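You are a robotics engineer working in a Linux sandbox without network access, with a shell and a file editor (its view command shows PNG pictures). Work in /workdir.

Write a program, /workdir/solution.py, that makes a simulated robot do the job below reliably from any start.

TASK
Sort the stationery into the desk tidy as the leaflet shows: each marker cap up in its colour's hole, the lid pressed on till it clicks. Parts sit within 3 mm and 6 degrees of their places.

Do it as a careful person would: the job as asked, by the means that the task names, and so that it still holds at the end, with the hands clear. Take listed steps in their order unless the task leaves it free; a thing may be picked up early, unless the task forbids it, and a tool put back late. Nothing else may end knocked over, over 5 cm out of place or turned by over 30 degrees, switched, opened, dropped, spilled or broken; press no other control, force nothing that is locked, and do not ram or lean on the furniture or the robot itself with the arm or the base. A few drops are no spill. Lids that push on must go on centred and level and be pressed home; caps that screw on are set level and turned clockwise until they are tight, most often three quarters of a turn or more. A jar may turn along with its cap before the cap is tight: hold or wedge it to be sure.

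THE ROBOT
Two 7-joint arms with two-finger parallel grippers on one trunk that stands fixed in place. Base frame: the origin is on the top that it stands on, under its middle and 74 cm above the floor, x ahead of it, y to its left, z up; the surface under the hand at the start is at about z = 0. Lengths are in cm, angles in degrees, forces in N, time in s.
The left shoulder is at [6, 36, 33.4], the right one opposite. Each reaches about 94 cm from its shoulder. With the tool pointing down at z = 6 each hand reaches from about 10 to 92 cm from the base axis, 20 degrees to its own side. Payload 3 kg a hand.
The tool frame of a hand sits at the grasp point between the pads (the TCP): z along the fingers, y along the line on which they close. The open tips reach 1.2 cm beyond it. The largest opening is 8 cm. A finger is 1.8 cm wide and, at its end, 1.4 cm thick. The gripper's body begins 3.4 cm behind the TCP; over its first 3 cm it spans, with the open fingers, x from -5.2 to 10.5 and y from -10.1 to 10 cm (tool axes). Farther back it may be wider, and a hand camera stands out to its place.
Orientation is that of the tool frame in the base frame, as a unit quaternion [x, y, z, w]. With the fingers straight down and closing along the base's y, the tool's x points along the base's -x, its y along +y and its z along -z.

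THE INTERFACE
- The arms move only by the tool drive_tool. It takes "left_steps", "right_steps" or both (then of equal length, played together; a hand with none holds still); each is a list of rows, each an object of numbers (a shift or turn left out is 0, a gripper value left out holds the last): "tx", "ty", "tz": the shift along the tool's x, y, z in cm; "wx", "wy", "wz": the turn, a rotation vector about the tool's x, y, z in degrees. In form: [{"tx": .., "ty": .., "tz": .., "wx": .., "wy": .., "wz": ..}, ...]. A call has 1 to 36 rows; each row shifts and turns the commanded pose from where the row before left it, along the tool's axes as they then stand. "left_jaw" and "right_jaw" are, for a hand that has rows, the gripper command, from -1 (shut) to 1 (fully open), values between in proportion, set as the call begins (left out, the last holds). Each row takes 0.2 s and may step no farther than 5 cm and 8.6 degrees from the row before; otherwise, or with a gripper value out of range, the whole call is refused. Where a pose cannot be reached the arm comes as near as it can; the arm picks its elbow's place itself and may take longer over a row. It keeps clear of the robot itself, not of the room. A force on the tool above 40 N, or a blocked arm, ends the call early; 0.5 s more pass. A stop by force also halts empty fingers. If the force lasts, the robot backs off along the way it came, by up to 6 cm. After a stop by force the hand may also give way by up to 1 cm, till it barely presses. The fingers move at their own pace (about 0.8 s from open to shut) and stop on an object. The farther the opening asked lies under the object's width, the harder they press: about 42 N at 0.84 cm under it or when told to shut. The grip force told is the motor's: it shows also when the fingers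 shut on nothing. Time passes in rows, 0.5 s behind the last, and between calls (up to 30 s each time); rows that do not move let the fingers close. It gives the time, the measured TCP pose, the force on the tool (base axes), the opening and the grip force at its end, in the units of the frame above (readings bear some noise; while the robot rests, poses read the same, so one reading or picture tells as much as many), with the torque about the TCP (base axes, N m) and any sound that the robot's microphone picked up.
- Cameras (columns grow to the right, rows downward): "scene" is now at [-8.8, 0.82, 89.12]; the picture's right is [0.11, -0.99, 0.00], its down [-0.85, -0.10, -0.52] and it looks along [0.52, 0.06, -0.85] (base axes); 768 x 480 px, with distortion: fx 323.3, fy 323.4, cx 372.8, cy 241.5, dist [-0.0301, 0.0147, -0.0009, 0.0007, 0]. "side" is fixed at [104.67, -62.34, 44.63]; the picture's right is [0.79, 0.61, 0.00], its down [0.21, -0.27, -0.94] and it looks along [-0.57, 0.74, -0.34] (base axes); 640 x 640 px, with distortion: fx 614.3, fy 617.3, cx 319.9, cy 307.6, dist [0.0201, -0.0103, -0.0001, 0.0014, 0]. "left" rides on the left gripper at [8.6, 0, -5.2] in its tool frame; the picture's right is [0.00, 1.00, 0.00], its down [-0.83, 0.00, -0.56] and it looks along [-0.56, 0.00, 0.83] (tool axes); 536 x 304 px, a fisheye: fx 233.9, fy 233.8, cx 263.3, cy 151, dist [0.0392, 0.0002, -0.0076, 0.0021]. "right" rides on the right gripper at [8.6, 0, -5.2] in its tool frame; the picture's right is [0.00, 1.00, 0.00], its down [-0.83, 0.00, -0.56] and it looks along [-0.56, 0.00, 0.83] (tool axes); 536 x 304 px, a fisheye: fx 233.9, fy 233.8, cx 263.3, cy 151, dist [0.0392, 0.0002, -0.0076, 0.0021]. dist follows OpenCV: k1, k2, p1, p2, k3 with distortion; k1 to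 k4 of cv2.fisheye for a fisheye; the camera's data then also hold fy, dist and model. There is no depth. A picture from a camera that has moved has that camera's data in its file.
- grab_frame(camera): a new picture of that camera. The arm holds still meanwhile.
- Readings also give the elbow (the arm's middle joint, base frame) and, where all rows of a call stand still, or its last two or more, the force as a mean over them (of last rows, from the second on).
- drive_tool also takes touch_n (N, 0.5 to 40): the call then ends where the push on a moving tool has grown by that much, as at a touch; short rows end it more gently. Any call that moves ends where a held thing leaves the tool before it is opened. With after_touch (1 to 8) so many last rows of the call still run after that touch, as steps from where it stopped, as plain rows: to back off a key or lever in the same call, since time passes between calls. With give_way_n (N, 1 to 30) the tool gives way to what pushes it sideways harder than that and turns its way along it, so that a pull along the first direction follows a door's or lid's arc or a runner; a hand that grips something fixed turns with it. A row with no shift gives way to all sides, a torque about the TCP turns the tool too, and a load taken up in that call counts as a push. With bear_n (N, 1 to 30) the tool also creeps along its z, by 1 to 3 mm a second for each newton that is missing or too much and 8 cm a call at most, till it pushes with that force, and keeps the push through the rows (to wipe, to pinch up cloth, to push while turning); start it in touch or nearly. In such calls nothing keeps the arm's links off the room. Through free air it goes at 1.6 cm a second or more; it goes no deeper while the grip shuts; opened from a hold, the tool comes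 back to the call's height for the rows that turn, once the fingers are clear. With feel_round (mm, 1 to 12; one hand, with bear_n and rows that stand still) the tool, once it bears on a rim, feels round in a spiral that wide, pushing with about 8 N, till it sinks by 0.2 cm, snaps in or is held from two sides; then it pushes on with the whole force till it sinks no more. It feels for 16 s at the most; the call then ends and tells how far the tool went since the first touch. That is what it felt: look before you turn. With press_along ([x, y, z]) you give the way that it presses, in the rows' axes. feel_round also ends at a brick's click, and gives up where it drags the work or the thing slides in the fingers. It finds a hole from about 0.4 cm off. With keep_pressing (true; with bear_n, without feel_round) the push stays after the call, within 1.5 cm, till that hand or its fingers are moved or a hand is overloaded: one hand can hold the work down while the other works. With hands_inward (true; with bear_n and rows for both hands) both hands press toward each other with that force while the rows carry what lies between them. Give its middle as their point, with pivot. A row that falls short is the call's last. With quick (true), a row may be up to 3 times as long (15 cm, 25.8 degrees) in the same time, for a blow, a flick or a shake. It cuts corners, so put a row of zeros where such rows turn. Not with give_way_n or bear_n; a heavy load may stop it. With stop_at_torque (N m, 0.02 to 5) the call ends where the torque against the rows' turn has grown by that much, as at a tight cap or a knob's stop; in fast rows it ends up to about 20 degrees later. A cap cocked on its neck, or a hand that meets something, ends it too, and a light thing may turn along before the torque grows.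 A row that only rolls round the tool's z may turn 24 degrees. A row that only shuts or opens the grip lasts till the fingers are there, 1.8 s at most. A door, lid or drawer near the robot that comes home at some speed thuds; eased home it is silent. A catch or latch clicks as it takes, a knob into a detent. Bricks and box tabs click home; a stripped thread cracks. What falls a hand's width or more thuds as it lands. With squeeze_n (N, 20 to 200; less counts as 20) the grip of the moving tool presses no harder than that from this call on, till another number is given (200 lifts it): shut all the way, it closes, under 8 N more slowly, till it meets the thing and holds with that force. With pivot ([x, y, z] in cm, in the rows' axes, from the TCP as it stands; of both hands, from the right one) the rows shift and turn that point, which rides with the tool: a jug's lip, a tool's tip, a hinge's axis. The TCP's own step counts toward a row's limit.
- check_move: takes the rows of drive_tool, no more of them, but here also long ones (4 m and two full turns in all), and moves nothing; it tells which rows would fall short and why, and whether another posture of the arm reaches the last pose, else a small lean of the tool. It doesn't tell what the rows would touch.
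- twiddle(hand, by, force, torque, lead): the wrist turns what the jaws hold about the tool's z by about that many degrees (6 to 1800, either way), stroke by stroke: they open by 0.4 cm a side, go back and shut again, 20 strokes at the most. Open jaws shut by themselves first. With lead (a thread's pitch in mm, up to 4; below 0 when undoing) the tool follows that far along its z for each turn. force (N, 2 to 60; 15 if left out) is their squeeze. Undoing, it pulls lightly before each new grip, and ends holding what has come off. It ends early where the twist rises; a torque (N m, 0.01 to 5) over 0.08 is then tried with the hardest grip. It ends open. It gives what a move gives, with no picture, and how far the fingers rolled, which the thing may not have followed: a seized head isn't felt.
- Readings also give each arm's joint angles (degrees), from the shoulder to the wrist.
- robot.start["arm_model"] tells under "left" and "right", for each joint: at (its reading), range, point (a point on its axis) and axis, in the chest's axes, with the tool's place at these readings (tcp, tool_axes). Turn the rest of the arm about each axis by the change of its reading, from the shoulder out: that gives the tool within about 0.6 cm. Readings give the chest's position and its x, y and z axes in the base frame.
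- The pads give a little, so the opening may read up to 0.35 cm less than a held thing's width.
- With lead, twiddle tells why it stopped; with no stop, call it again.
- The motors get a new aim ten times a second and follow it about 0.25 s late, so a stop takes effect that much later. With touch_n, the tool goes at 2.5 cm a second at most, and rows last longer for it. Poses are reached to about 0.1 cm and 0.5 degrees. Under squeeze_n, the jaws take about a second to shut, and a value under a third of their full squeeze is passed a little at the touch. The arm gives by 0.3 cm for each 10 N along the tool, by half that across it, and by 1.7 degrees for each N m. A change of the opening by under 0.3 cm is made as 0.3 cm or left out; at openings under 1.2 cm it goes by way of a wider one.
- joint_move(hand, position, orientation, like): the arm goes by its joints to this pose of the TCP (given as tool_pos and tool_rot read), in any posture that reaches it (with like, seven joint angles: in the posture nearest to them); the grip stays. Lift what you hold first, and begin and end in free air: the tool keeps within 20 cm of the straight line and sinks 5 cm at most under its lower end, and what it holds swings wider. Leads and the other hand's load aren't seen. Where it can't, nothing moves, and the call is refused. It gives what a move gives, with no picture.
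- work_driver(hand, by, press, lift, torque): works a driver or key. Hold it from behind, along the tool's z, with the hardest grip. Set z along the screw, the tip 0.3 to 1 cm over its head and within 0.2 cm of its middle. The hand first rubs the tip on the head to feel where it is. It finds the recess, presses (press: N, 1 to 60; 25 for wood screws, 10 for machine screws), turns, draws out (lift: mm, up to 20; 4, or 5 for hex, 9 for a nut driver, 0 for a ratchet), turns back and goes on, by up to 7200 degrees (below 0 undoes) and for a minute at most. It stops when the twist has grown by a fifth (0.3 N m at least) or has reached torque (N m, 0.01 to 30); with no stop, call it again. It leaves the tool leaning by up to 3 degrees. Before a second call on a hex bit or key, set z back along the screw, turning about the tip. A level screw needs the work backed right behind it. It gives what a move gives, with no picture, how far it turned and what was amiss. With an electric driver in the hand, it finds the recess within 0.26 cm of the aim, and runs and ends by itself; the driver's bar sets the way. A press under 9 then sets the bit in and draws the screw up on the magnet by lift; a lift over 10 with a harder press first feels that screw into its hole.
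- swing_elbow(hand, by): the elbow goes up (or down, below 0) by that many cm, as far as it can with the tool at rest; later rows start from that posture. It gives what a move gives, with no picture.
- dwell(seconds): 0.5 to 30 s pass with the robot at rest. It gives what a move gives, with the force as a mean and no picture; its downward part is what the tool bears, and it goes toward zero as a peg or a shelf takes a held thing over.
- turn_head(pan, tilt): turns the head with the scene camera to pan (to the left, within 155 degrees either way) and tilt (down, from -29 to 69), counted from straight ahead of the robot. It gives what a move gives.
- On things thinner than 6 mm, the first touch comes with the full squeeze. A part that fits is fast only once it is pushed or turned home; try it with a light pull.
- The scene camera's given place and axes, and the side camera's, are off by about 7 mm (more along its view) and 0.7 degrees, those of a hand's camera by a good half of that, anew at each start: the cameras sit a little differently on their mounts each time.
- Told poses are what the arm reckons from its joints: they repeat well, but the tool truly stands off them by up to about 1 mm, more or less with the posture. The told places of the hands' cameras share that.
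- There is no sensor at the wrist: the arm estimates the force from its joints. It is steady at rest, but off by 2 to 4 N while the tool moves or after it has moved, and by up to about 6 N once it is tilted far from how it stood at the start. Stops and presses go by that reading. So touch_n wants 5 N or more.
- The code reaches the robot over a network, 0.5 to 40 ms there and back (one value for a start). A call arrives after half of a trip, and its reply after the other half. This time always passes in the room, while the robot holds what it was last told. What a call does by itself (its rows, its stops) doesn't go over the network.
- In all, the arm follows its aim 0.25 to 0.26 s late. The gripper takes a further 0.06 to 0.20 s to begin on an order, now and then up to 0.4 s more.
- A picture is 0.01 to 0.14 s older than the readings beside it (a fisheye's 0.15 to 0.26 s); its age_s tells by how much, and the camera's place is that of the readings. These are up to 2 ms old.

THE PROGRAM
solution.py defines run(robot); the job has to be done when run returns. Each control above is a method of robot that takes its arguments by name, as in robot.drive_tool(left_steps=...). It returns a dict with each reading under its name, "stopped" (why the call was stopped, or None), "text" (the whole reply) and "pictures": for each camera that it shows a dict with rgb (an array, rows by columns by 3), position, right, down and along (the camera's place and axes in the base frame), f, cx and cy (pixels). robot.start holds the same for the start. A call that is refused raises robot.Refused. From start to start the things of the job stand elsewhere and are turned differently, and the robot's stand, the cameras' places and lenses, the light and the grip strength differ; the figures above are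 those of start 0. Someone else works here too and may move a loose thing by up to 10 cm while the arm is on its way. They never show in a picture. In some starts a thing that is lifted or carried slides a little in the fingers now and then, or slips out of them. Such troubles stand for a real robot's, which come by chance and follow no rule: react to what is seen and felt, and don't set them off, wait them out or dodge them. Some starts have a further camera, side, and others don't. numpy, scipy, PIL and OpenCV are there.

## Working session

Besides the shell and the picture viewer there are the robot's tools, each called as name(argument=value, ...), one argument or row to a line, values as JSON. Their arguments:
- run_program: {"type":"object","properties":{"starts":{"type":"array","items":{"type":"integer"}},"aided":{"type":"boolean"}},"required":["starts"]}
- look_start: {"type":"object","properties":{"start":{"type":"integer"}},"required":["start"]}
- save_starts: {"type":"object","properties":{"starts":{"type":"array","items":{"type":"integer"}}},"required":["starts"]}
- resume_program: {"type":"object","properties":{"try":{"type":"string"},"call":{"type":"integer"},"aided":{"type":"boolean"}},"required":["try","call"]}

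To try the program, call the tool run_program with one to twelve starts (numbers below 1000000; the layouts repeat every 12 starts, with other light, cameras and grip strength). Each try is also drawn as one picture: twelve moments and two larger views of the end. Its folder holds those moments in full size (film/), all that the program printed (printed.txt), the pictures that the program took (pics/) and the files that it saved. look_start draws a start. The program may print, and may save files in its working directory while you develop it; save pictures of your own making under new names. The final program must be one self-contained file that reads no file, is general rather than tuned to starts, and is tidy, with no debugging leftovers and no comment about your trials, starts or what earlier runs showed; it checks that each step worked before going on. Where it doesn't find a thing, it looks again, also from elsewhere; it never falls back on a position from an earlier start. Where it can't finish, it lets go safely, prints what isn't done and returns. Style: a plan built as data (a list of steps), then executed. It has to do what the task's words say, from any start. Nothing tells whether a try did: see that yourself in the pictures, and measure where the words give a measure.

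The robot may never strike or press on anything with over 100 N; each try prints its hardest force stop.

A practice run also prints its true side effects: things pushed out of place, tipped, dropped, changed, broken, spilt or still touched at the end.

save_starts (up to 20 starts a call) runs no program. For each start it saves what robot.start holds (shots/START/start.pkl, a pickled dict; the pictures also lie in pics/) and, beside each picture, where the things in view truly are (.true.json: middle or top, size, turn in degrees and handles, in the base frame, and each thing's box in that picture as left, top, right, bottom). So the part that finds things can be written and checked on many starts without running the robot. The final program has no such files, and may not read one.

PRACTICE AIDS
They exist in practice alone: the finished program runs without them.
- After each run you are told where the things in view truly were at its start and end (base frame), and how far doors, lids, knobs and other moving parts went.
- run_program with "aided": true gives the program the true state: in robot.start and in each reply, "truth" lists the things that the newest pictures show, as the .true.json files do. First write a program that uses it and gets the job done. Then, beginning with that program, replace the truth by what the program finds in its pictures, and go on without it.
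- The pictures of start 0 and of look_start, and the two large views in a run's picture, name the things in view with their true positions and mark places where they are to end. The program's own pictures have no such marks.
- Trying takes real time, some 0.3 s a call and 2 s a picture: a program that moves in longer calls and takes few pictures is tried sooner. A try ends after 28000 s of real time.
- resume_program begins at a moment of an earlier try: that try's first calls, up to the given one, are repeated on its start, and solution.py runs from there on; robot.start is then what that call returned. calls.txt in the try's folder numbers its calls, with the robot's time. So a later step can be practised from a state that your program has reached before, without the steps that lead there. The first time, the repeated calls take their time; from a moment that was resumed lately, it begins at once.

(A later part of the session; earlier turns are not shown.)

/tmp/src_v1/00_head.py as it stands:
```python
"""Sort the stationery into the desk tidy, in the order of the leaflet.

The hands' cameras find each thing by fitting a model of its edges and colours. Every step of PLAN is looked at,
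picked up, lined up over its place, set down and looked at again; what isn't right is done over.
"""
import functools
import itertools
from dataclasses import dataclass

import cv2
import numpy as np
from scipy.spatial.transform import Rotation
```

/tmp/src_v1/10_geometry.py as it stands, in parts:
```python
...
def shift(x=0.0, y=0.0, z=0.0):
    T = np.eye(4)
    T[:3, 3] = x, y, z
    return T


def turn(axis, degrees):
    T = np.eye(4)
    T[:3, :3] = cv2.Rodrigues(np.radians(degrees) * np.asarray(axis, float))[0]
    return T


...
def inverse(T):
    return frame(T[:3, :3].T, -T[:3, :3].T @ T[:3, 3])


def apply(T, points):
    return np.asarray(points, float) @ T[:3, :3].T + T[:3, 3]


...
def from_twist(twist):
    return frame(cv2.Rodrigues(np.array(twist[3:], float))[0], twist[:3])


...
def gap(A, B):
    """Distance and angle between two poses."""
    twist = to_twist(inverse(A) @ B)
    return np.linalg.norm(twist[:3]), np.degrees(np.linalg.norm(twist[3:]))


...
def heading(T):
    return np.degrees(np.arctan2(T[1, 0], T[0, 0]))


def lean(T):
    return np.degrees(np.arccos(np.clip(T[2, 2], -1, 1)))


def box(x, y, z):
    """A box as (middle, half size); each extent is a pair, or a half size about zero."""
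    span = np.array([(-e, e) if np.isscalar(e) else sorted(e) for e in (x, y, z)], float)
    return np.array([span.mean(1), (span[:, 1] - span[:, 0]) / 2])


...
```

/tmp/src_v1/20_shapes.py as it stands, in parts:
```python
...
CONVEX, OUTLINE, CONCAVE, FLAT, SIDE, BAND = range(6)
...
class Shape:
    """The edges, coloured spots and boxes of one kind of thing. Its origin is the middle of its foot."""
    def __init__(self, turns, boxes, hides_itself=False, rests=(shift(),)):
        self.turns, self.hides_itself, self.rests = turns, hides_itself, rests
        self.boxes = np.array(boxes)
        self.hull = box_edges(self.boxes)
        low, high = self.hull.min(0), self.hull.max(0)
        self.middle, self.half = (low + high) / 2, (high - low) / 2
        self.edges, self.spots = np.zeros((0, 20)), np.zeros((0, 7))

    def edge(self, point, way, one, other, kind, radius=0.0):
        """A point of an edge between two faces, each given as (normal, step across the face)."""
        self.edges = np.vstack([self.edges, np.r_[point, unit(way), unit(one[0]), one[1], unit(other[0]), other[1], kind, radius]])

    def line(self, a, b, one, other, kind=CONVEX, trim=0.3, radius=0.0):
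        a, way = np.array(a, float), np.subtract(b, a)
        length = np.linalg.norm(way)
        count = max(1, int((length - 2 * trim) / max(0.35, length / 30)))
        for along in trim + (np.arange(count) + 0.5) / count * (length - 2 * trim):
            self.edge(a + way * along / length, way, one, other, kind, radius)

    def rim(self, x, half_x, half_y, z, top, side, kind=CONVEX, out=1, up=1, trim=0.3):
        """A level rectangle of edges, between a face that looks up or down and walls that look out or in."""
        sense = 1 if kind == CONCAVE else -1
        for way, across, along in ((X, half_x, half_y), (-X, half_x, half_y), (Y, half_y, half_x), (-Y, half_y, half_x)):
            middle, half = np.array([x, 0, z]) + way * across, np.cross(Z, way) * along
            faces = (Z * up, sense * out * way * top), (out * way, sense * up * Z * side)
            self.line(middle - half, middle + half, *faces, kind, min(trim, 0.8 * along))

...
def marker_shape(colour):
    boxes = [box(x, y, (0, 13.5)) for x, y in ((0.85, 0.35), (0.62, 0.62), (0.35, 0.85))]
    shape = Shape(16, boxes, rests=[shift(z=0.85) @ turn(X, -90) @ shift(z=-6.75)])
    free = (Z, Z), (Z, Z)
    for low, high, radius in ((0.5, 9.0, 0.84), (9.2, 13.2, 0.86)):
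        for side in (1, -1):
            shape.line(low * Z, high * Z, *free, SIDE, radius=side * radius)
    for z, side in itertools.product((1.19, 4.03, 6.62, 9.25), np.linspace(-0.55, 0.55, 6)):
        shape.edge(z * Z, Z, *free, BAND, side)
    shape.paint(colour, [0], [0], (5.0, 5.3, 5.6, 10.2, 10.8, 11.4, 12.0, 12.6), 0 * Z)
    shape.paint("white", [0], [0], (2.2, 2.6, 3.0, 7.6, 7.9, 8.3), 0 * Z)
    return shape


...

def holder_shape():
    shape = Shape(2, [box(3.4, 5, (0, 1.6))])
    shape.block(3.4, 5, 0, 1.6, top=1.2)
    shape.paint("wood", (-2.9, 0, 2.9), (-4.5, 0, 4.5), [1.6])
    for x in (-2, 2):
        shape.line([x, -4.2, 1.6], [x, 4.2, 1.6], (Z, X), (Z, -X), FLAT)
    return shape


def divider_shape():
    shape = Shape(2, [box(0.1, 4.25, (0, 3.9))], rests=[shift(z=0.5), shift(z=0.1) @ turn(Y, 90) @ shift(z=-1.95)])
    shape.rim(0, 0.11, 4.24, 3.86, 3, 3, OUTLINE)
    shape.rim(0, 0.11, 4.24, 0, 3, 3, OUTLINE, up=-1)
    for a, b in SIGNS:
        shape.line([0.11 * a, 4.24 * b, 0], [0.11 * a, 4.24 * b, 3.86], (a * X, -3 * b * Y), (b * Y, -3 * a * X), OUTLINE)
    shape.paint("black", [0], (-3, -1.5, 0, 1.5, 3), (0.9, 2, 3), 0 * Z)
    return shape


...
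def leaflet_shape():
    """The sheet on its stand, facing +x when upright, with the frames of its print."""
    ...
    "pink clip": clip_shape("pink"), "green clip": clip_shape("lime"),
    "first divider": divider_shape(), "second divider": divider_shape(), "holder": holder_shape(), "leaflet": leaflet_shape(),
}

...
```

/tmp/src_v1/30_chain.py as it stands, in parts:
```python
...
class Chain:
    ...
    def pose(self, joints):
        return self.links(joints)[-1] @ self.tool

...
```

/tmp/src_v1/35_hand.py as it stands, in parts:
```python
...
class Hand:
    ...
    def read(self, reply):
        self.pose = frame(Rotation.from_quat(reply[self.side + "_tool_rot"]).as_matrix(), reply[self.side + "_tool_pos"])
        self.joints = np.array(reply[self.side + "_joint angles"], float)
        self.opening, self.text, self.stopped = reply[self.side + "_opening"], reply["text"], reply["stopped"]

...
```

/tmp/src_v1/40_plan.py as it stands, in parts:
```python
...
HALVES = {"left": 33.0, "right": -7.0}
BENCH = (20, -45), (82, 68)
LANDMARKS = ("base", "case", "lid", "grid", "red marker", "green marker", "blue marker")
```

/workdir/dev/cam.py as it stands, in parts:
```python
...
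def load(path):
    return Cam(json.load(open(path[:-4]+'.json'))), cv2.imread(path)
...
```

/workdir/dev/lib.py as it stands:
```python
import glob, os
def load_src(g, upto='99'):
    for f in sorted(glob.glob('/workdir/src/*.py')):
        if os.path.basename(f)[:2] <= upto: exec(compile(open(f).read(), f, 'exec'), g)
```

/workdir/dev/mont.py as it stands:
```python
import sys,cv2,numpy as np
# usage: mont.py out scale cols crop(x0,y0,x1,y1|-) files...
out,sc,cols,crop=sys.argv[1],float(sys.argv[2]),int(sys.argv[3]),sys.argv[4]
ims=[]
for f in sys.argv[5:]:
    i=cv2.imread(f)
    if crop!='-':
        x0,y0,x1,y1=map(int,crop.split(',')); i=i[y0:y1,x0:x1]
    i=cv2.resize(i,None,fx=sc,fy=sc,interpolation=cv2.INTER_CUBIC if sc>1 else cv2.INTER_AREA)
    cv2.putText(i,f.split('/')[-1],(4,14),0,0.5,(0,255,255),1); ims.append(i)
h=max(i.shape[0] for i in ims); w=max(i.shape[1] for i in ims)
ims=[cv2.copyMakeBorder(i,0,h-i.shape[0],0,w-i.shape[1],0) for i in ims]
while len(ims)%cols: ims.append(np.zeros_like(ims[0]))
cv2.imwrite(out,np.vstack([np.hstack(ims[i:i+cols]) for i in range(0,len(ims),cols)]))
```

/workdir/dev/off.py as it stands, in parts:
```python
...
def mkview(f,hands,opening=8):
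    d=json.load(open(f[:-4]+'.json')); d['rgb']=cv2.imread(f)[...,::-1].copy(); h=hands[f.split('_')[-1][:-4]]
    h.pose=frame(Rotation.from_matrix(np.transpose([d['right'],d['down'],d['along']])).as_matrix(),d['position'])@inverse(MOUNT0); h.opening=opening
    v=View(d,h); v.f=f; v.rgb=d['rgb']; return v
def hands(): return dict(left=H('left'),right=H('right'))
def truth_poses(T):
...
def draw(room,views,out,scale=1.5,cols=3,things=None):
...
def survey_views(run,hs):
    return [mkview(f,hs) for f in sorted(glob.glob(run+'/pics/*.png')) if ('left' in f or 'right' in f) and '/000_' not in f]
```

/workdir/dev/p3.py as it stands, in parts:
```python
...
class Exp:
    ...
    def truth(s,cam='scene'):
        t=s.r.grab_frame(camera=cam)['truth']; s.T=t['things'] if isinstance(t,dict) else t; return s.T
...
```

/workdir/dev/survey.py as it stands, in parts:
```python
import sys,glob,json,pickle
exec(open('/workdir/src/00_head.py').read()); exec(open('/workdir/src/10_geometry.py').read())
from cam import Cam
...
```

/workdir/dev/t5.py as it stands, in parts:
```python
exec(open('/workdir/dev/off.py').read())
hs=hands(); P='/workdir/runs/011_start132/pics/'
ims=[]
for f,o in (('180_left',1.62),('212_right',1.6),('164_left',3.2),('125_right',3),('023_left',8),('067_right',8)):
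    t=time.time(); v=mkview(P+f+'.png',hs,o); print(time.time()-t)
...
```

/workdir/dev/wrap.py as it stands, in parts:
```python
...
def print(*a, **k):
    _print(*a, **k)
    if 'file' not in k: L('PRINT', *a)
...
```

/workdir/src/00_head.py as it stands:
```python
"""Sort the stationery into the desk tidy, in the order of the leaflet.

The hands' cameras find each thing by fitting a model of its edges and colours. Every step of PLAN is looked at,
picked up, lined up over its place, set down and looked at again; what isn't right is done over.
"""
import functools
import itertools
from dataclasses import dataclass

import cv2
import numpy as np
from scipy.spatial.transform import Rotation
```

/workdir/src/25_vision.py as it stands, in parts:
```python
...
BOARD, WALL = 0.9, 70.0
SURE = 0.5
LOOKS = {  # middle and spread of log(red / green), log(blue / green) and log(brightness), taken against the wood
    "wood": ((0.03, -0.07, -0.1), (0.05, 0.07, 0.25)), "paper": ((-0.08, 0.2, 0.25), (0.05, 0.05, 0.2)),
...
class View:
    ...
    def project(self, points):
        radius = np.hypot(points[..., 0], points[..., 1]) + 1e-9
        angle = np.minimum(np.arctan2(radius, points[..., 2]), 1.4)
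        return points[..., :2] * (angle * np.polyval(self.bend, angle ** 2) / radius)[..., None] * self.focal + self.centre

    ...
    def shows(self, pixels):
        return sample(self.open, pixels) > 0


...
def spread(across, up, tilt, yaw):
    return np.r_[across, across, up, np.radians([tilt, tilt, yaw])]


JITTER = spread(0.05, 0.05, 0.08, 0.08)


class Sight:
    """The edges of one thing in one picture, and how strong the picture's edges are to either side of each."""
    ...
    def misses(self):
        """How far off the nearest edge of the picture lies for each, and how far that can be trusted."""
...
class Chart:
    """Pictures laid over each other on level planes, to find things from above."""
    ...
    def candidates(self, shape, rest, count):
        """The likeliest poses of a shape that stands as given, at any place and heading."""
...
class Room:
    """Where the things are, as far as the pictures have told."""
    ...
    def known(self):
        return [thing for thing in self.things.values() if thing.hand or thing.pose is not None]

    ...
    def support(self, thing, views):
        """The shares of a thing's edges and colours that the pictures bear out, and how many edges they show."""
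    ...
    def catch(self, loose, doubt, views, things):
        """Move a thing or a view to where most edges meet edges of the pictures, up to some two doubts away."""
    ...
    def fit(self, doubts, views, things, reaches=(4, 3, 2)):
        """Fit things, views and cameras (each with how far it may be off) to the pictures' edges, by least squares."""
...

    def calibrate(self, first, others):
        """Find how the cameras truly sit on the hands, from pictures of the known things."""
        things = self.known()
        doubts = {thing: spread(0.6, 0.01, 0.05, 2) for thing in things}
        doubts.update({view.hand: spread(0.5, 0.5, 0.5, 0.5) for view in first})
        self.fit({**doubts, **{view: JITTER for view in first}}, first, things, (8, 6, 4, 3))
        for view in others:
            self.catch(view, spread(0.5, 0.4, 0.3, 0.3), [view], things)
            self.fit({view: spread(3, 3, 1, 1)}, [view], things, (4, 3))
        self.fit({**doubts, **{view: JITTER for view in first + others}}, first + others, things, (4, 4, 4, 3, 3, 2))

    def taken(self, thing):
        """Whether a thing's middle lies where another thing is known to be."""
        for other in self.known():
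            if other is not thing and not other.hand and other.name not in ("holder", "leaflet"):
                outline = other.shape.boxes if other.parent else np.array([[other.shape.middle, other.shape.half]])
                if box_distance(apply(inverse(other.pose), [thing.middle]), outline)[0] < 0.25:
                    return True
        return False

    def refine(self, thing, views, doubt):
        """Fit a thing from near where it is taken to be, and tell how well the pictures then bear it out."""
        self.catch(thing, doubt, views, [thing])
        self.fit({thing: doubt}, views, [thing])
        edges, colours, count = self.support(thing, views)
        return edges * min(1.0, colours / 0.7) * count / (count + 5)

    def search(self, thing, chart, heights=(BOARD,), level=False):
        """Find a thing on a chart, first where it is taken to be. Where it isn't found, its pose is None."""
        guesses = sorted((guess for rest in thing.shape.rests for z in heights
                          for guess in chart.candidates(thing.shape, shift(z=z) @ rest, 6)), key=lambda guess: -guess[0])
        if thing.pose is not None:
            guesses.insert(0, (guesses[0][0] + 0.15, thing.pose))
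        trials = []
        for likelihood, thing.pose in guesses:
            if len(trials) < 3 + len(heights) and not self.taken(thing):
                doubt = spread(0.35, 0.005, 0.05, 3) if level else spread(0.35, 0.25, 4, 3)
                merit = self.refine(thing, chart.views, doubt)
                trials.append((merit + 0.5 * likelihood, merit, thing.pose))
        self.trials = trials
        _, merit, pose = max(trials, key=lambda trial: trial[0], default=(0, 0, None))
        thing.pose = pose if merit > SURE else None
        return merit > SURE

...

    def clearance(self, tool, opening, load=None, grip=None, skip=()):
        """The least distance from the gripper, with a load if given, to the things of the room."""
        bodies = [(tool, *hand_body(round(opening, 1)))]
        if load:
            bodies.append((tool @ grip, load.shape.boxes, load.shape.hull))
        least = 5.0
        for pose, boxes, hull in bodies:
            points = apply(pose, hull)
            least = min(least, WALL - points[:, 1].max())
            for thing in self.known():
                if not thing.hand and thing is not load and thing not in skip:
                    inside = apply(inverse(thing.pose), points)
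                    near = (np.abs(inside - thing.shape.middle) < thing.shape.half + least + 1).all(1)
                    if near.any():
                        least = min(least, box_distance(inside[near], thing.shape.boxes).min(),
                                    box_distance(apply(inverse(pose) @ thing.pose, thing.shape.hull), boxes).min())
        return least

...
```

View /tmp/m.png

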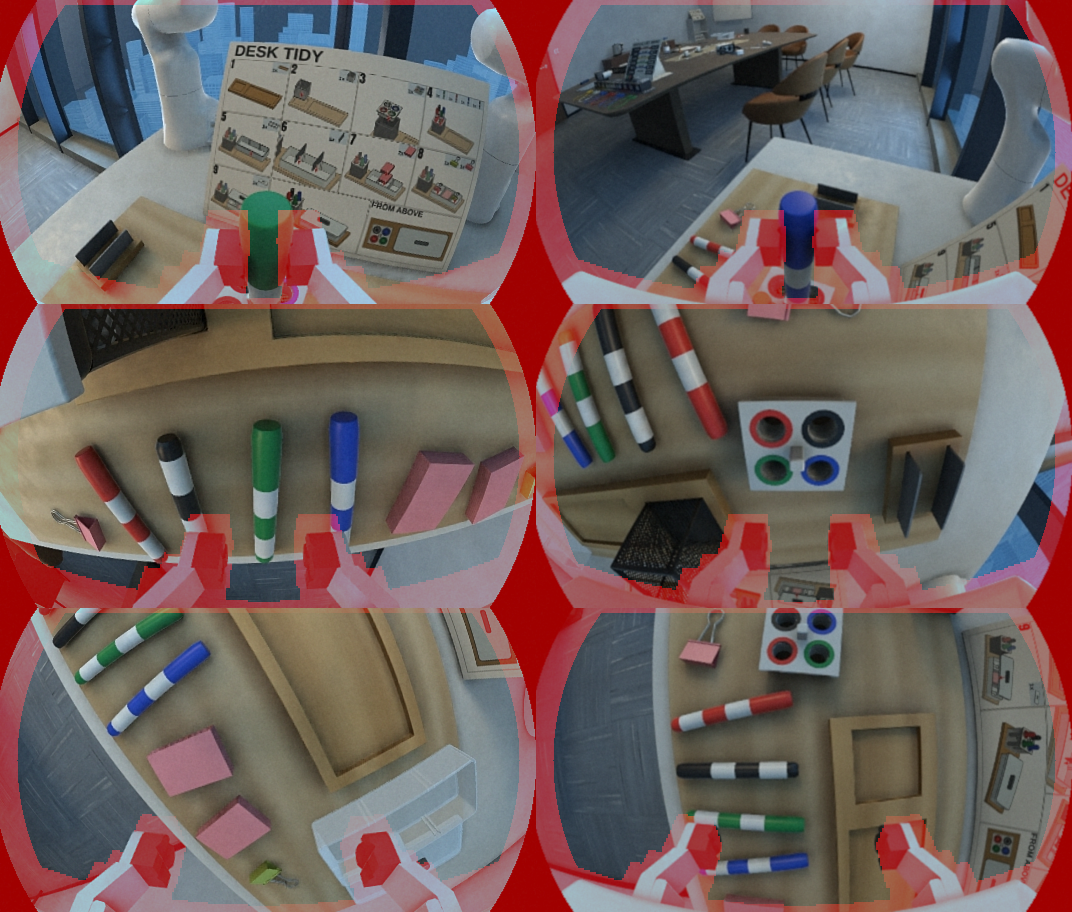

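```bash
cd /workdir && cat > dev/t6.py <<'EOF'
exec(open('/workdir/dev/off.py').read())
hs=hands(); P='/workdir/runs/011_start132/pics/'
hs['left'].mount=from_twist(np.array([-0.27,0.41,0.77,0.67,0.38,0.03])/[1,1,1,57,57,57]); hs['right'].mount=from_twist(np.array([0.09,-0.1,-1.06,0.06,0.24,-0.22])/[1,1,1,57,57,57])
vs=[mkview(P+f+'.png',hs,o) for f,o in (('018_left',8),('023_left',8),('028_left',8),('053_right',8),('057_right',8),('062_right',8),('067_right',8),('164_left',3.2))]
room=Room()
for n,(x,y,yaw) in dict(black=(51.02,-.24,-93.7),blue=(64.34,11.39,94.4),red=(64.6,-6.22,96.2),green=(64.37,4.36,83.5)).items():
    t=room[n+' marker']; t.pose=shift(x,y,1.75)@turn(Z,yaw)@turn(X,-90)
    room.fit({t:spread(.3,.1,.3,2)},vs,[t]); print(n,t.pose[:3,3],t.middle,np.round(room.support(t,vs),2))
ms=room.known()
for name,zs,sgn in (('cap',np.arange(13.2,13.65,.05),1),('tail',np.arange(-.15,.35,.05),-1)):
  print(name,zs)
  for r in np.arange(.5,.9,.05):
    row=[]
    for z in zs:
        sh=Shape(16,ms[0].shape.boxes)
        for a in np.radians(np.arange(0,360,15)):
            out=np.array([np.cos(a),np.sin(a),0]); sh.edge(z*Z+r*out,np.cross(Z,out),(sgn*Z,-out),(out,-sgn*Z),OUTLINE)
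        M=[];T=[]
        for t in ms:
            old=t.shape; t.shape=sh
            for v in vs:
                s=Sight(v,t,[],3)
                if s.count: m,tt=s.misses(); M+=list(m); T+=list(tt)
            t.shape=old
        M=np.array(M);T=np.array(T); row.append(np.sqrt(np.average(np.minimum(M**2,4),weights=T)))
    print('%.2f'%r,np.array(row))
EOF
python3 dev/t6.py; python3 dev/mont.py /tmp/m.png 4 3 215,170,325,304 runs/011_start132/pics/180_left.png runs/011_start132/pics/212_right.png; python3 dev/mont.py /tmp/m2.png 4 1 230,100,380,270 runs/011_start132/pics/164_left.png; python3 dev/mont.py /tmp/m3.png 1 2 - /tmp/m.png /tmp/m2.png; python3 -c "
import cv2,numpy as np
a=cv2.imread('/tmp/m.png')[:,:880];b=cv2.imread('/tmp/m2.png');a=cv2.copyMakeBorder(a,0,b.shape[0]-a.shape[0],0,0,0);cv2.imwrite('/tmp/m.png',np.hstack([a,b]))"
```

```text
black [51.01 -0.21  1.88] [57.74 -0.66  1.86] [  0.87   0.99 506.  ]
blue [64.29 11.34  1.91] [57.56 10.84  1.9 ] [  0.92   0.91 609.  ]
red [64.57 -6.2   1.88] [57.86 -6.91  1.86] [  0.91   0.97 512.  ]
green [64.33  4.34  1.9 ] [57.63  5.12  1.9 ] [  0.88   0.94 576.  ]
cap [13.2  13.25 13.3  13.35 13.4  13.45 13.5  13.55 13.6  13.65]
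0.50 [1.81 1.75 1.6  1.41 1.21 1.03 0.82 0.76 0.87 1.07]
0.55 [1.78 1.72 1.55 1.36 1.17 0.93 0.78 0.75 0.89 1.12]
0.60 [1.76 1.67 1.51 1.33 1.1  0.86 0.74 0.75 0.91 1.18]
0.65 [1.72 1.61 1.48 1.28 1.03 0.79 0.68 0.76 0.96 1.23]
0.70 [1.69 1.57 1.43 1.19 0.94 0.72 0.68 0.82 1.04 1.27]
0.75 [1.62 1.54 1.36 1.11 0.87 0.69 0.72 0.91 1.12 1.31]
0.80 [1.57 1.49 1.29 1.04 0.84 0.72 0.82 1.02 1.18 1.36]
0.85 [1.53 1.45 1.24 1.02 0.85 0.82 0.95 1.08 1.21 1.42]
tail [-0.15 -0.1  -0.05  0.    0.05  0.1   0.15  0.2   0.25  0.3 ]
0.50 [1.24 1.04 0.85 0.77 0.8  0.92 1.07 1.2  1.4  1.55]
0.55 [1.31 1.11 0.9  0.75 0.72 0.81 0.97 1.12 1.3  1.46]
0.60 [1.41 1.21 0.99 0.79 0.69 0.73 0.88 1.04 1.21 1.36]
0.65 [1.51 1.32 1.11 0.9  0.71 0.68 0.78 0.97 1.15 1.27]
0.70 [1.59 1.44 1.24 1.02 0.83 0.72 0.73 0.87 1.06 1.2 ]
0.75 [1.67 1.55 1.38 1.18 0.98 0.83 0.77 0.82 0.98 1.12]
0.80 [1.7  1.61 1.49 1.34 1.14 0.98 0.87 0.86 0.95 1.07]
0.85 [1.73 1.66 1.58 1.46 1.29 1.13 1.01 0.96 0.99 1.07]
```

View /tmp/m.png

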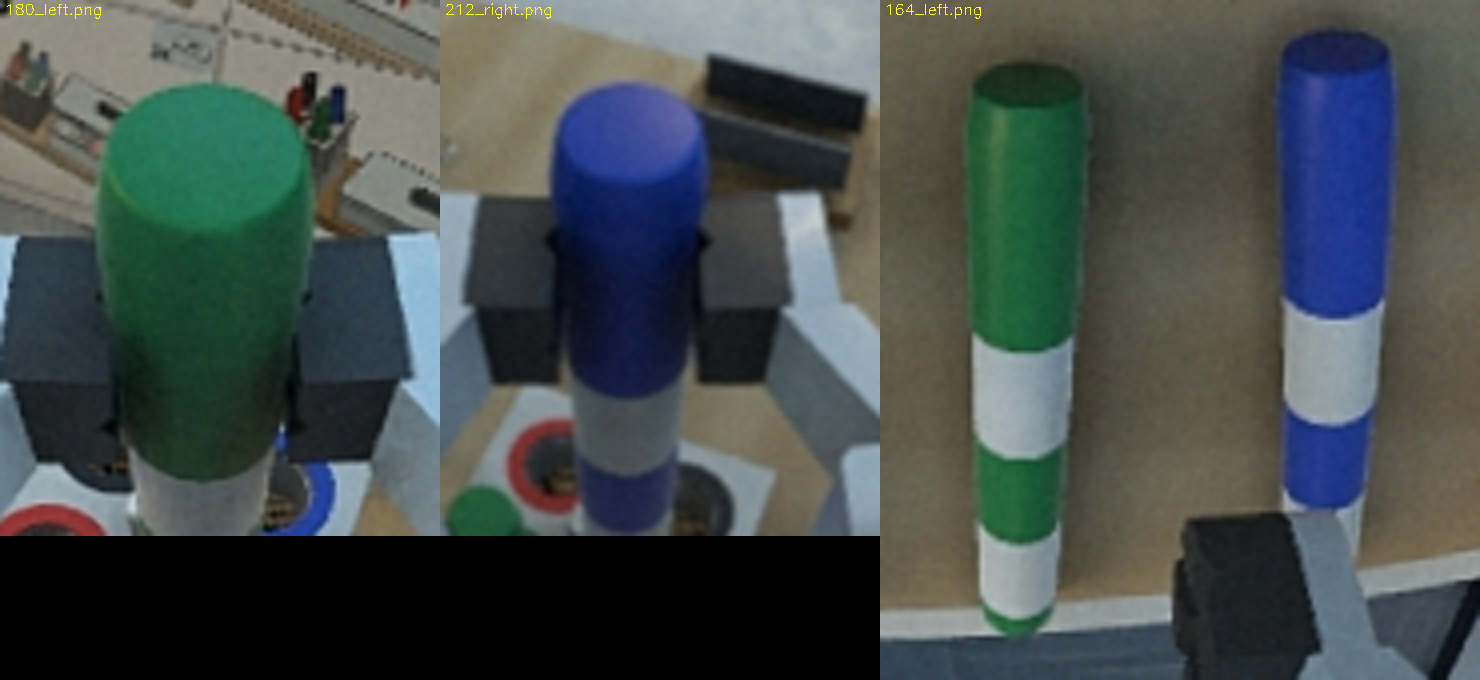

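```bash
cd /workdir && cat dev/t3.py; ls runs/009_start120/pics/*.png | wc -l; ls runs/009_start120; python3 - <<'EOF'
p='src/20_shapes.py'; s=open(p).read()
s=s.replace('''    for low, high, radius in ((0.5, 9.0, 0.84), (9.2, 13.2, 0.86)):
        for side in (1, -1):
            shape.line(low * Z, high * Z, *free, SIDE, radius=side * radius)
''','''    for radius in (0.84, -0.84):
        shape.line(0.5 * Z, 12.8 * Z, *free, SIDE, radius=radius)
    for (z, radius, up), angle in itertools.product(((13.49, 0.68, Z), (0.07, 0.62, -Z)), np.radians(np.arange(0, 360, 22.5))):
        out = np.array([np.cos(angle), np.sin(angle), 0])
        shape.edge(z * Z + radius * out, np.cross(Z, out), (up, -out), (out, -up), OUTLINE)
''')
old=s[s.index("def holder_shape"):s.index("def divider_shape")]
s=s.replace(old,'')
s=s.replace('''"second divider": divider_shape(), "holder": holder_shape(), "leaflet": leaflet_shape(),''','''"second divider": divider_shape(),
    "leaflet": leaflet_shape(), "holder": Shape(2, [box(3.4, 5, (0, 1.6))]),''')
open(p,'w').write(s)

p='src/25_vision.py'; s=open(p).read()
old=s[s.index("    def search(self, thing, chart"):s.index("    def clearance(")]
new='''    def trials(self, thing, chart, stands, doubt):
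        """The best fits of a thing on a chart, as (rank, merit, pose): where it is taken to be, and where it seems to be."""
        guesses = sorted((guess for stand in stands for guess in chart.candidates(thing.shape, stand, 6)), key=lambda guess: -guess[0])
        if thing.pose is not None:
            guesses.insert(0, (guesses[0][0] + 0.1, thing.pose))
        trials = []
        for likelihood, thing.pose in guesses:
            if len(trials) < 3 + len(stands) and not self.taken(thing):
                merit = self.refine(thing, chart.views, doubt)
                if not self.taken(thing):
                    trials.append((merit + 0.5 * likelihood, merit, thing.pose))
        thing.pose = None
        return trials

    def search(self, thing, chart, stands, doubt):
        """Find a thing on a chart. Where it isn't found, its pose is None."""
        _, merit, pose = max(self.trials(thing, chart, stands, doubt), key=lambda trial: trial[0], default=(0, 0, None))
        thing.pose = pose if merit > SURE else None
        return merit > SURE

    def assign(self, things, chart, doubt, least):
        """Find several things that lie on the board, each at a site of its own, so that they fit best all told."""
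        for thing in things:
            thing.pose = None
        sites, poses, ranks = [], {}, np.zeros((len(things), 4 * len(things)))
        for row, thing in enumerate(things):
            for rank, merit, pose in self.trials(thing, chart, [shift(z=BOARD) @ thing.shape.rests[0]], doubt):
                sites.append(apply(pose, thing.shape.middle)[:2])
                column = np.argmax(np.linalg.norm(sites - sites[-1], axis=1) < 2.5)
                if merit > least and rank > ranks[row, column]:
                    ranks[row, column], poses[row, column] = rank, pose
        for row, column in zip(*linear_sum_assignment(-ranks)):
            things[row].pose = poses.get((row, column))

    def rest(self, thing, views):
        """Where a thing may as well lie at rest on the board as the way it was fitted, take it to lie so."""
        fitted, merit = thing.pose, self.refine(thing, views, JITTER)
        for rest in thing.shape.rests:
            for spin in thing.shape.spins:
                stand = fitted @ spin @ inverse(rest)
                if lean(stand) < 14 and abs(stand[2, 3] - BOARD) < 0.7:
                    middle = apply(fitted, thing.shape.middle)[:2] - apply(turn(Z, heading(stand)) @ rest, thing.shape.middle)[:2]
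                    thing.pose = shift(*middle, BOARD) @ turn(Z, heading(stand)) @ rest
                    if self.refine(thing, views, LEVEL) > merit - 0.07:
                        return
        thing.pose = fitted

'''
s=s.replace(old,new)
s=s.replace("JITTER = spread(0.05, 0.05, 0.08, 0.08)","JITTER = spread(0.05, 0.05, 0.08, 0.08)\nLEVEL = spread(0.35, 0.005, 0.05, 3)\nFREE = spread(0.35, 0.25, 4, 3)")
old=s[s.index("    def calibrate("):s.index("    def taken(")]
new='''    def calibrate(self, views, reaches):
        """Find how the cameras truly sit on the hands, from pictures of the known things."""
        doubts = {thing: spread(0.6, 0.01, 0.05, 2) for thing in self.known()}
        doubts.update({view.hand: spread(0.5, 0.5, 0.5, 0.5) for view in views})
        self.fit({**doubts, **{view: JITTER for view in views}}, views, self.known(), reaches)

    def align(self, view, things, doubt, slack):
        """True the place of one picture's camera on things that stand still."""
        self.catch(view, doubt, [view], things)
        self.fit({view: slack}, [view], things)

'''
s=s.replace(old,new)
open(p,'w').write(s)
p='src/20_shapes.py'; s=open(p).read()
s=s.replace('''        self.boxes = np.array(boxes)
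''','''        self.spins = [turn(Z, 360 / turns * k) for k in range(turns)]
        self.boxes = np.array(boxes)
''')
open(p,'w').write(s)
p='src/00_head.py'; s=open(p).read()
s=s.replace("from scipy.spatial","from scipy.optimize import linear_sum_assignment\nfrom scipy.spatial")
open(p,'w').write(s)
EOF
```

```text
exec(open('/workdir/dev/off.py').read())
cal=pickle.load(open('/workdir/dev/cal.pkl','rb'))[0]
for run in sorted(glob.glob('/workdir/runs/009_start1*')):
    if sys.argv[1:] and run[-3:] not in sys.argv[1:]: continue
    t0=time.time(); hs=hands(); views=survey_views(run,hs); room=Room(); TP=truth_poses(pickle.load(open(run+'/truth.pkl','rb'))[0])
    first=[views[i] for i in (0,1,2,7,8,9)]; chart=Chart(first,(20,-45),(82,68)); line=[]
    for n in ('base','case','lid','grid','red marker','green marker','blue marker'): room.search(room[n],chart,slack=.005)
    room.calibrate(first,[v for v in views if v not in first])
    print(run[-3:],round(time.time()-t0,1),[np.r_[(d:=to_twist(hs[h].mount)-to_twist(cal[run][0][h]))[:3],np.degrees(d[3:])] for h in hs],'jit',np.abs([to_twist(v.offset) for v in views]).max(0)*[1,1,1,57,57,57],'err',np.array([t.middle-apply(TP[t.name],t.shape.middle) for t in room.known()]).mean(0),np.round([room.support(t,views)[0] for t in room.known()],2),flush=True)
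19
calls.txt
film
film.png
pics
printed.txt
solution.py
truth.pkl
```

```bash
cd /workdir && python3 - <<'EOF'
p='src/25_vision.py'; s=open(p).read()
old=s[s.index("    def rest(self"):s.index("    def clearance(")]
new='''    def rest(self, thing, views):
        """Where a thing may as well lie at rest on the board as the way it was fitted, take it to lie so."""
        merit, fitted, shape = self.refine(thing, views, JITTER), thing.pose, thing.shape
        stand, rest = min(((fitted @ spin @ inverse(rest), rest) for rest in shape.rests for spin in shape.spins), key=lambda pair: lean(pair[0]))
        if lean(stand) < 14 and abs(stand[2, 3] - BOARD) < 0.7:
            level = turn(Z, heading(stand)) @ rest
            thing.pose = shift(*(apply(fitted, shape.middle) - apply(level, shape.middle))[:2], BOARD) @ level
            if self.refine(thing, views, LEVEL) < merit - 0.07:
                thing.pose = fitted

    def survey(self, above, aslant):
        """Find the things and true the cameras, from pictures of the whole bench."""
        views = above + aslant
        self.assign([self[name] for name in LANDMARKS], Chart(above, *BENCH), LEVEL, 0.3)
        self.calibrate(above, (8, 6, 4, 3))
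        for view in aslant:
            self.align(view, self.known(), spread(0.5, 0.4, 0.3, 0.3), spread(3, 3, 1, 1))
        self.calibrate(views, (4, 4, 4, 3, 3, 2))
        self.assign([thing for thing in self.things.values() if len(thing.shape.edges)], Chart(views, *BENCH), FREE, SURE)
        for thing in self.known():
            self.rest(thing, views)
        self.calibrate(views, (3, 2, 2))
        first, second = self["first divider"].pose, self["second divider"].pose
        if first is not None and second is not None:
            self["holder"].pose = shift(*(first + second)[:2, 3] / 2, BOARD) @ turn(Z, heading(first))

'''
s=s.replace(old,new)
s=s.replace("SURE = 0.5\n",'''BENCH = (20, -45), (82, 68)
LANDMARKS = ("base", "case", "lid", "grid", "first memo block", "second memo block", "red marker", "green marker", "blue marker")
SURE = 0.5
''')
open(p,'w').write(s)
p='src/40_plan.py'; s=open(p).read()
s=s[:s.index("BENCH =")]
open(p,'w').write(s)
EOF
cat > dev/t7.py <<'EOF'
exec(open('/workdir/dev/off.py').read())
import os
os.environ['OMP_NUM_THREADS']='1'; cv2.setNumThreads(1)
for a in sys.argv[1:]:
    run='/workdir/runs/009_start'+a
    t0=time.process_time(); hs=hands(); views=survey_views(run,hs)[:14]; room=Room(); TP=truth_poses(pickle.load(open(run+'/truth.pkl','rb'))[0])
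    first=[views[i] for i in (0,1,2,7,8,9)]; rec={}
    f=room.trials
    def tr(thing,*k):
        r=f(thing,*k); rec[thing.name]=r; return r
    room.trials=tr
    room.survey(first,[v for v in views if v not in first])
    out=[]
    for n,t in room.things.items():
        if n not in TP: continue
        if t.pose is None: out.append(n+' MISSING '+str([round(x[1],2) for x in rec[n]])); continue
        P=min((TP[m] for m in TP if m.split()[-1]==n.split()[-1] and (m==n or 'first' in m or 'second' in m)),key=lambda P:np.linalg.norm(apply(P,t.shape.middle)-t.middle))
        d=t.middle-apply(P,t.shape.middle); ang=min(gap(P@s,t.pose)[1] for s in t.shape.spins)
        fa=max([x[1] for x in rec[n] if min(np.linalg.norm(apply(x[2],t.shape.middle)-u.middle) for u in room.known() if u.name.split()[-1]==n.split()[-1] and (u is t or 'first' in u.name or 'second' in u.name))>1.2],default=0)
        e,c,k=room.support(t,views)
        out.append('%s %.0f/%.0f c%.0f'%(n[:3]+n.split()[-1][:1],100*room.refine(t,views,JITTER),100*fa,100*c)+(' !d%s a%.1f'%(d,ang) if np.abs(d).max()>.17 or ang>2.2 else ''))
    print(a,'%.0fs'%(time.process_time()-t0),' | '.join(out),flush=True)
    pickle.dump({n:t.pose for n,t in room.things.items()},open('/workdir/dev/room%s.pkl'%a,'wb'))
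EOF
(OMP_NUM_THREADS=1 OPENBLAS_NUM_THREADS=1 python3 dev/t7.py 120 121 122 123 124 125 > /tmp/a.txt 2>&1 &  OMP_NUM_THREADS=1 OPENBLAS_NUM_THREADS=1 python3 dev/t7.py 126 127 128 129 130 131 > /tmp/b.txt 2>&1; wait); cat /tmp/a.txt /tmp/b.txt
```

```text
Traceback (most recent call last):
  File "/workdir/dev/t7.py", line 19, in <module>
    fa=max([x[1] for x in rec[n] if min(np.linalg.norm(apply(x[2],t.shape.middle)-u.middle) for u in room.known() if u.name.split()[-1]==n.split()[-1] and (u is t or 'first' in u.name or 'second' in u.name))>1.2],default=0)
                          ~~~^^^
KeyError: 'holder'
Traceback (most recent call last):
  File "/workdir/dev/t7.py", line 19, in <module>
    fa=max([x[1] for x in rec[n] if min(np.linalg.norm(apply(x[2],t.shape.middle)-u.middle) for u in room.known() if u.name.split()[-1]==n.split()[-1] and (u is t or 'first' in u.name or 'second' in u.name))>1.2],default=0)
                          ~~~^^^
KeyError: 'holder'
```

```bash
cd /workdir && sed -i "s/if n not in TP: continue/if n not in TP or n=='holder': continue/" dev/t7.py && cat > dev/all7.sh <<'EOF'
export OMP_NUM_THREADS=1 OPENBLAS_NUM_THREADS=1
python3 dev/t7.py 120 121 122 123 124 125 > /tmp/a.txt 2>&1 &
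python3 dev/t7.py 126 127 128 129 130 131 > /tmp/b.txt 2>&1; wait; cat /tmp/a.txt /tmp/b.txt
EOF
bash dev/all7.sh
```

```text
120 64s basb 94/67 c100 | casc 93/63 c96 | lidl 98/60 c95 | potp 96/51 c97 | grig 87/0 c77 | firb 93/59 c100 | secb 93/59 c100 | blam 93/57 c97 | blum 95/5 c91 | redm 90/2 c89 | grem 94/3 c94 | pinc 88/38 c100 !d[-0.18 -0.1  -0.01] a0.9 | grec 86/58 c96 | fird 88/65 c99 !d[-0.12 -0.08  0.3 ] a12.5 | secd 89/65 c82
121 63s basb 93/60 c98 | casc 82/57 c94 | lidl 96/48 c89 | potp 92/51 c89 | grig 85/0 c80 | firb 93/57 c99 | secb 92/57 c100 | blam 87/46 c90 !d[-0.08 -0.17 -0.  ] a0.0 | blum 88/39 c95 | redm 84/4 c93 | grem 87/4 c93 | pinc 87/39 c99 !d[-0.21 -0.11 -0.01] a0.7 | grec 83/49 c99 | fird 84/83 c99 !d[-0.13 -0.19  0.2 ] a11.7 | secd 43/83 c82 !d[ 1.96 -0.35  0.07] a10.9
122 65s basb 94/63 c99 | casc 86/56 c99 | lidl 97/57 c99 | potp 89/47 c94 | grig 85/0 c75 | firb 94/59 c100 | secb 91/59 c99 | blam 90/52 c97 | blum 94/4 c94 | redm 84/3 c92 | grem 92/3 c97 | pinc 86/44 c99 !d[-0.18 -0.06 -0.01] a1.2 | grec 82/47 c98 !d[ 0.17  0.08 -0.  ] a2.2 | fird 94/57 c95 | secd 85/57 c99
123 62s basb 95/60 c100 | casc 90/59 c99 | lidl 97/68 c92 | potp 96/51 c96 | grig 85/0 c81 | firb 93/58 c100 | secb 89/58 c99 | blam 90/55 c96 | blum 94/46 c94 | redm 88/3 c93 | grem 93/43 c94 | pinc 87/46 c99 | grec 86/53 c99 | fird 84/85 c99 !d[-0.01 -0.09  0.17] a10.8 | secd 52/85 c80 !d[ 1.99 -0.09  0.19] a11.5
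124 63s basb 94/62 c99 | casc 85/53 c98 | lidl 96/52 c98 | potp 94/47 c93 | grig 84/0 c84 | firb 94/57 c100 | secb 92/57 c100 | blam 90/53 c95 | blum 93/44 c95 | redm 86/3 c94 | grem 90/3 c90 | pinc 84/42 c99 | grec 84/46 c99 | fird 54/86 c83 !d[ 2.12 -0.37  0.03] a10.7 | secd 89/86 c99 !d[-0.   -0.29  0.07] a10.8
125 61s basb 92/52 c97 | casc 84/58 c94 | lidl 94/49 c99 | potp 90/45 c92 | grig 85/0 c78 | firb 92/57 c98 | secb 90/57 c100 | blam 88/52 c96 | blum 92/4 c95 | redm 84/3 c91 | grem 89/3 c94 | pinc 83/41 c99 | grec 79/51 c99 !d[ 0.36  0.2  -0.23] a8.1 | fird 91/80 c92 !d[-0.02 -0.42 -0.01] a12.3 | secd 50/80 c83 !d[ 2.16 -0.41  0.02] a12.8
126 64s basb 96/57 c100 | casc 91/62 c99 | lidl 97/53 c99 | potp 93/51 c93 | grig 84/0 c77 | firb 93/54 c100 | secb 89/54 c100 | blam 90/55 c97 | blum 95/5 c94 | redm 88/2 c93 | grem 92/3 c94 | pinc 86/42 c99 | grec 85/50 c99 | fird 88/81 c99 !d[-0.04 -0.2   0.19] a12.0 | secd 59/81 c72 !d[ 1.91 -0.42  0.04] a11.6
127 64s basb 92/55 c100 | casc 83/58 c99 | lidl 98/46 c98 | potp 84/41 c95 | grig 80/0 c72 | firb 87/47 c100 | secb 94/47 c99 | blam 87/45 c96 | blum 93/4 c94 | redm 83/3 c95 | grem 90/3 c96 | pinc 81/41 c99 | grec 79/39 c99 | fird 95/49 c88 | secd 88/49 c93 !d[-0.02  0.12 -0.19] a4.0
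128 62s basb 96/56 c99 | casc 88/66 c100 | lidl 98/60 c92 !d[-0.27  0.13  0.01] a0.1 | potp 91/44 c92 | grig 83/0 c77 | firb 95/46 c100 | secb 91/46 c99 | blam 89/50 c96 | blum 92/4 c95 | redm 85/3 c94 | grem 89/4 c95 | pinc 83/39 c96 | grec 83/44 c99 !d[-0.27  0.   -0.  ] a1.0 | fird 84/82 c100 !d[ 0.1  -0.21  0.11] a10.2 | secd 53/82 c82 !d[-2.43 -0.37 -0.13] a9.1
129 62s basb 93/60 c100 | casc 84/57 c97 | lidl 97/51 c94 | potp 93/38 c96 | grig 79/0 c75 | firb 97/48 c100 | secb 86/48 c99 | blam 88/49 c94 | blum 92/44 c95 | redm 83/3 c93 | grem 90/3 c94 | pinc 81/47 c99 | grec 84/50 c99 | fird 91/86 c98 !d[ 0.   -0.44  0.  ] a9.7 | secd 56/86 c72 !d[ 2.07 -0.46  0.06] a11.1
130 62s basb 95/56 c100 | casc 91/58 c99 | lidl 96/40 c99 !d[-0.19  0.14 -0.01] a0.1 | potp 92/49 c99 !d[ 0.03 -0.08 -0.1 ] a10.2 | grig 74/0 c65 | firb 90/57 c100 | secb 90/57 c100 | blam 89/51 c96 | blum 94/4 c91 | redm 86/2 c91 | grem 91/3 c94 | pinc 76/38 c99 | grec 82/50 c99 | fird 89/77 c99 !d[ 0.07 -0.27  0.06] a11.8 | secd 58/77 c77 !d[ 2.13 -0.35 -0.01] a11.6
131 63s basb 94/62 c99 | casc 92/65 c99 | lidl 97/58 c96 | potp 93/42 c97 | grig 84/0 c75 | firb 94/65 c100 | secb 92/65 c99 | blam 92/55 c98 | blum 94/4 c96 | redm 89/3 c95 | grem 93/3 c98 | pinc 85/46 c100 | grec 84/58 c95 | fird 88/56 c99 !d[-0.03 -0.08  0.27] a13.5 | secd 91/56 c77 !d[ 0.03  0.18 -0.02] a0.5
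```

```bash
cd /workdir && python3 - <<'EOF'
p='src/20_shapes.py'; s=open(p).read()
s=s.replace('''def divider_shape():
''','''def divider_shape():
    """A plate, of which the part that stands out of the holder is described."""
''')
s=s.replace('''    shape.rim(0, 0.11, 4.24, 0, 3, 3, OUTLINE, up=-1)
''','')
s=s.replace("shape.line([0.11 * a, 4.24 * b, 0], [0.11 * a, 4.24 * b, 3.86], (a * X, -3 * b * Y), (b * Y, -3 * a * X), OUTLINE)","shape.line([0.11 * a, 4.24 * b, 1.3], [0.11 * a, 4.24 * b, 3.8], (a * X, -3 * b * Y), (b * Y, -3 * a * X), OUTLINE, 0.1)")
s=s.replace('(-3, -1.5, 0, 1.5, 3), (0.9, 2, 3), 0 * Z)','(-3.5, -1.7, 0, 1.7, 3.5), (1.8, 2.5, 3.2), 0 * Z)')
open(p,'w').write(s)
EOF
bash dev/all7.sh | sed 's/ basb.*| fird/ fird/'
```

```text
120 61s fird 92/66 c99 | secd 91/66 c95
121 63s fird 95/86 c99 | second divider MISSING [np.float64(0.95), np.float64(0.86), np.float64(0.44), np.float64(0.45)]
122 61s fird 88/60 c98 !d[-0.08 -0.21  0.  ] a0.6 | secd 95/60 c95
123 61s fird 93/91 c99 | secd 62/91 c79 !d[1.93 0.13 0.01] a0.3
124 60s fird 95/87 c99 | second divider MISSING [np.float64(0.95), np.float64(0.87), np.float64(0.57), np.float64(0.39)]
125 55s fird 94/88 c99 | second divider MISSING [np.float64(0.95), np.float64(0.88), np.float64(0.57), np.float64(0.47)]
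126 61s fird 95/92 c99 | second divider MISSING [np.float64(0.95), np.float64(0.92), np.float64(0.62), np.float64(0.49)]
127 63s fird 95/38 c98 | secd 92/38 c97 !d[-0.01 -0.19 -0.21] a5.2
128 62s fird 95/85 c99 | secd 55/85 c81 !d[-2.24  0.05  0.01] a0.3
129 61s fird 93/79 c99 !d[ 0.01 -0.22  0.16] a9.8 | secd 53/79 c82 !d[-2.23 -0.01  0.01] a0.2
130 63s fird 93/89 c99 | secd 60/89 c66 !d[27.43 58.45 -0.  ] a0.0
131 56s fird 93/61 c99 | secd 87/61 c94
```

```bash
cd /workdir && cat > dev/t8.py <<'EOF'
exec(open('/workdir/dev/off.py').read())
run='/workdir/runs/009_start'+sys.argv[1]
hs=hands(); views=survey_views(run,hs)[:14]; room=Room(); TP=truth_poses(pickle.load(open(run+'/truth.pkl','rb'))[0])
first=[views[i] for i in (0,1,2,7,8,9)]; rec={}
f=room.trials
def tr(thing,*k):
    r=f(thing,*k); rec[thing.name]=r; return r
room.trials=tr
room.survey(first,[v for v in views if v not in first])
for n in ('first divider','second divider'):
    print(TP[n][:3,3],heading(TP[n]))
    for r,m,P in rec[n]: print('  ',round(r,2),round(m,2),apply(P,room[n].shape.middle),round(heading(P),1),round(lean(P),1))
for g in Chart(views,*BENCH).candidates(room[n].shape,shift(z=1.4),6): print(g[0],g[1][:3,3],heading(g[1]))
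for n in ('first divider','second divider','holder'): room[n].pose=TP[n]
ims=[]
for v in views:
    p=v.project(apply(inverse(v.camera),room['holder'].middle+[0,0,1]))
    if v.shows(p[None])[0]:
        draw(room,[v],'/tmp/x.png',4,1,[room['first divider'],room['second divider']]); im=cv2.imread('/tmp/x.png'); im=cv2.copyMakeBorder(im,200,200,200,200,0); x,y=(p*4).astype(int); ims.append(im[y:y+400,x:x+400])
cv2.imwrite('/tmp/m.png',np.hstack(ims[:4]))
EOF
python3 dev/t8.py 126
```

```text
[ 48.  -26.7   1.4] 90.0
   1.62 0.95 [ 47.97 -26.76   3.44] 90.0 5.8
   1.44 0.92 [ 47.96 -22.77   3.42] 90.2 2.3
   1.13 0.62 [ 49.79 -26.62   3.45] 89.6 1.8
   0.97 0.49 [ 45.39 -26.55   3.44] 90.6 1.0
[ 48.  -22.7   1.4] 90.0
   1.62 0.95 [ 47.97 -26.76   3.44] 90.0 5.8
   1.44 0.92 [ 47.96 -22.77   3.42] 90.2 2.3
   1.13 0.62 [ 49.79 -26.62   3.45] 89.6 1.8
   0.97 0.49 [ 45.39 -26.55   3.44] 90.6 1.0
1.3470383 [ 47.9 -26.7   1.4] 90.0
1.0659616 [ 47.9 -22.5   1.4] 90.0
1.0125115 [ 50.3 -26.7   1.4] 90.0
0.9565071 [27.2 24.   1.4] 0.0
0.9557716 [ 45.5 -26.7   1.4] 90.0
0.9149709 [27.2 21.6  1.4] 170.0
```

View /tmp/m.png

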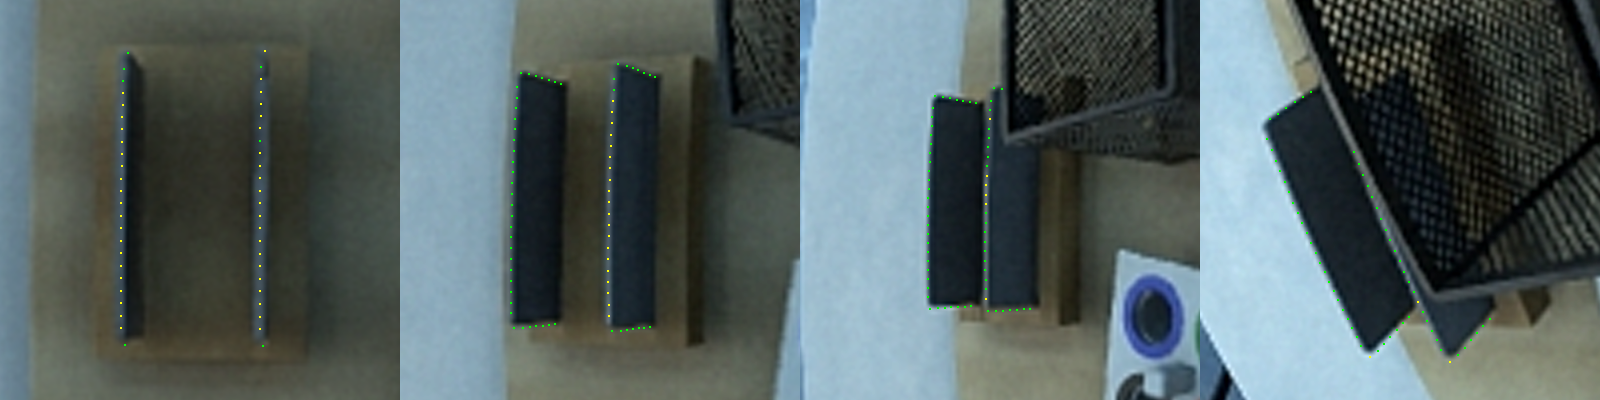

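```bash
cd /workdir && python3 - <<'EOF'
p='src/25_vision.py'; s=open(p).read()
s=s.replace("column = np.argmax(np.linalg.norm(sites - sites[-1], axis=1) < 2.5)","column = np.argmax(np.linalg.norm(sites - sites[-1], axis=1) < min(2.4, thing.shape.half[:2].min() + 1))")
open(p,'w').write(s)
EOF
bash dev/all7.sh | sed 's/ basb.*| fird/ fird/'
```

```text
120 50s fird 92/66 c99 | secd 91/66 c95
121 38s fird 95/45 c99 | secd 93/45 c99
122 47s fird 88/60 c98 !d[-0.08 -0.21  0.  ] a0.6 | secd 95/60 c95
123 53s fird 92/62 c99 | secd 90/62 c90
124 51s fird 87/57 c90 !d[-0.01 -0.17  0.01] a0.3 | secd 95/57 c99
125 47s fird 94/57 c99 | secd 89/57 c92 !d[-0.01 -0.18  0.02] a0.1
126 47s fird 95/62 c99 | secd 91/62 c88
127 38s fird 95/38 c98 | secd 92/38 c97 !d[-0.01 -0.19 -0.21] a5.2
128 42s fird 85/55 c97 !d[ 0.06 -0.21  0.01] a0.0 | secd 95/55 c99
129 49s fird 88/58 c95 !d[-0.   -0.31  0.02] a0.3 | secd 93/58 c99 !d[ 0.02 -0.22  0.16] a9.8
130 48s fird 93/60 c99 | secd 89/60 c93
131 60s fird 93/61 c99 | secd 87/61 c94
```

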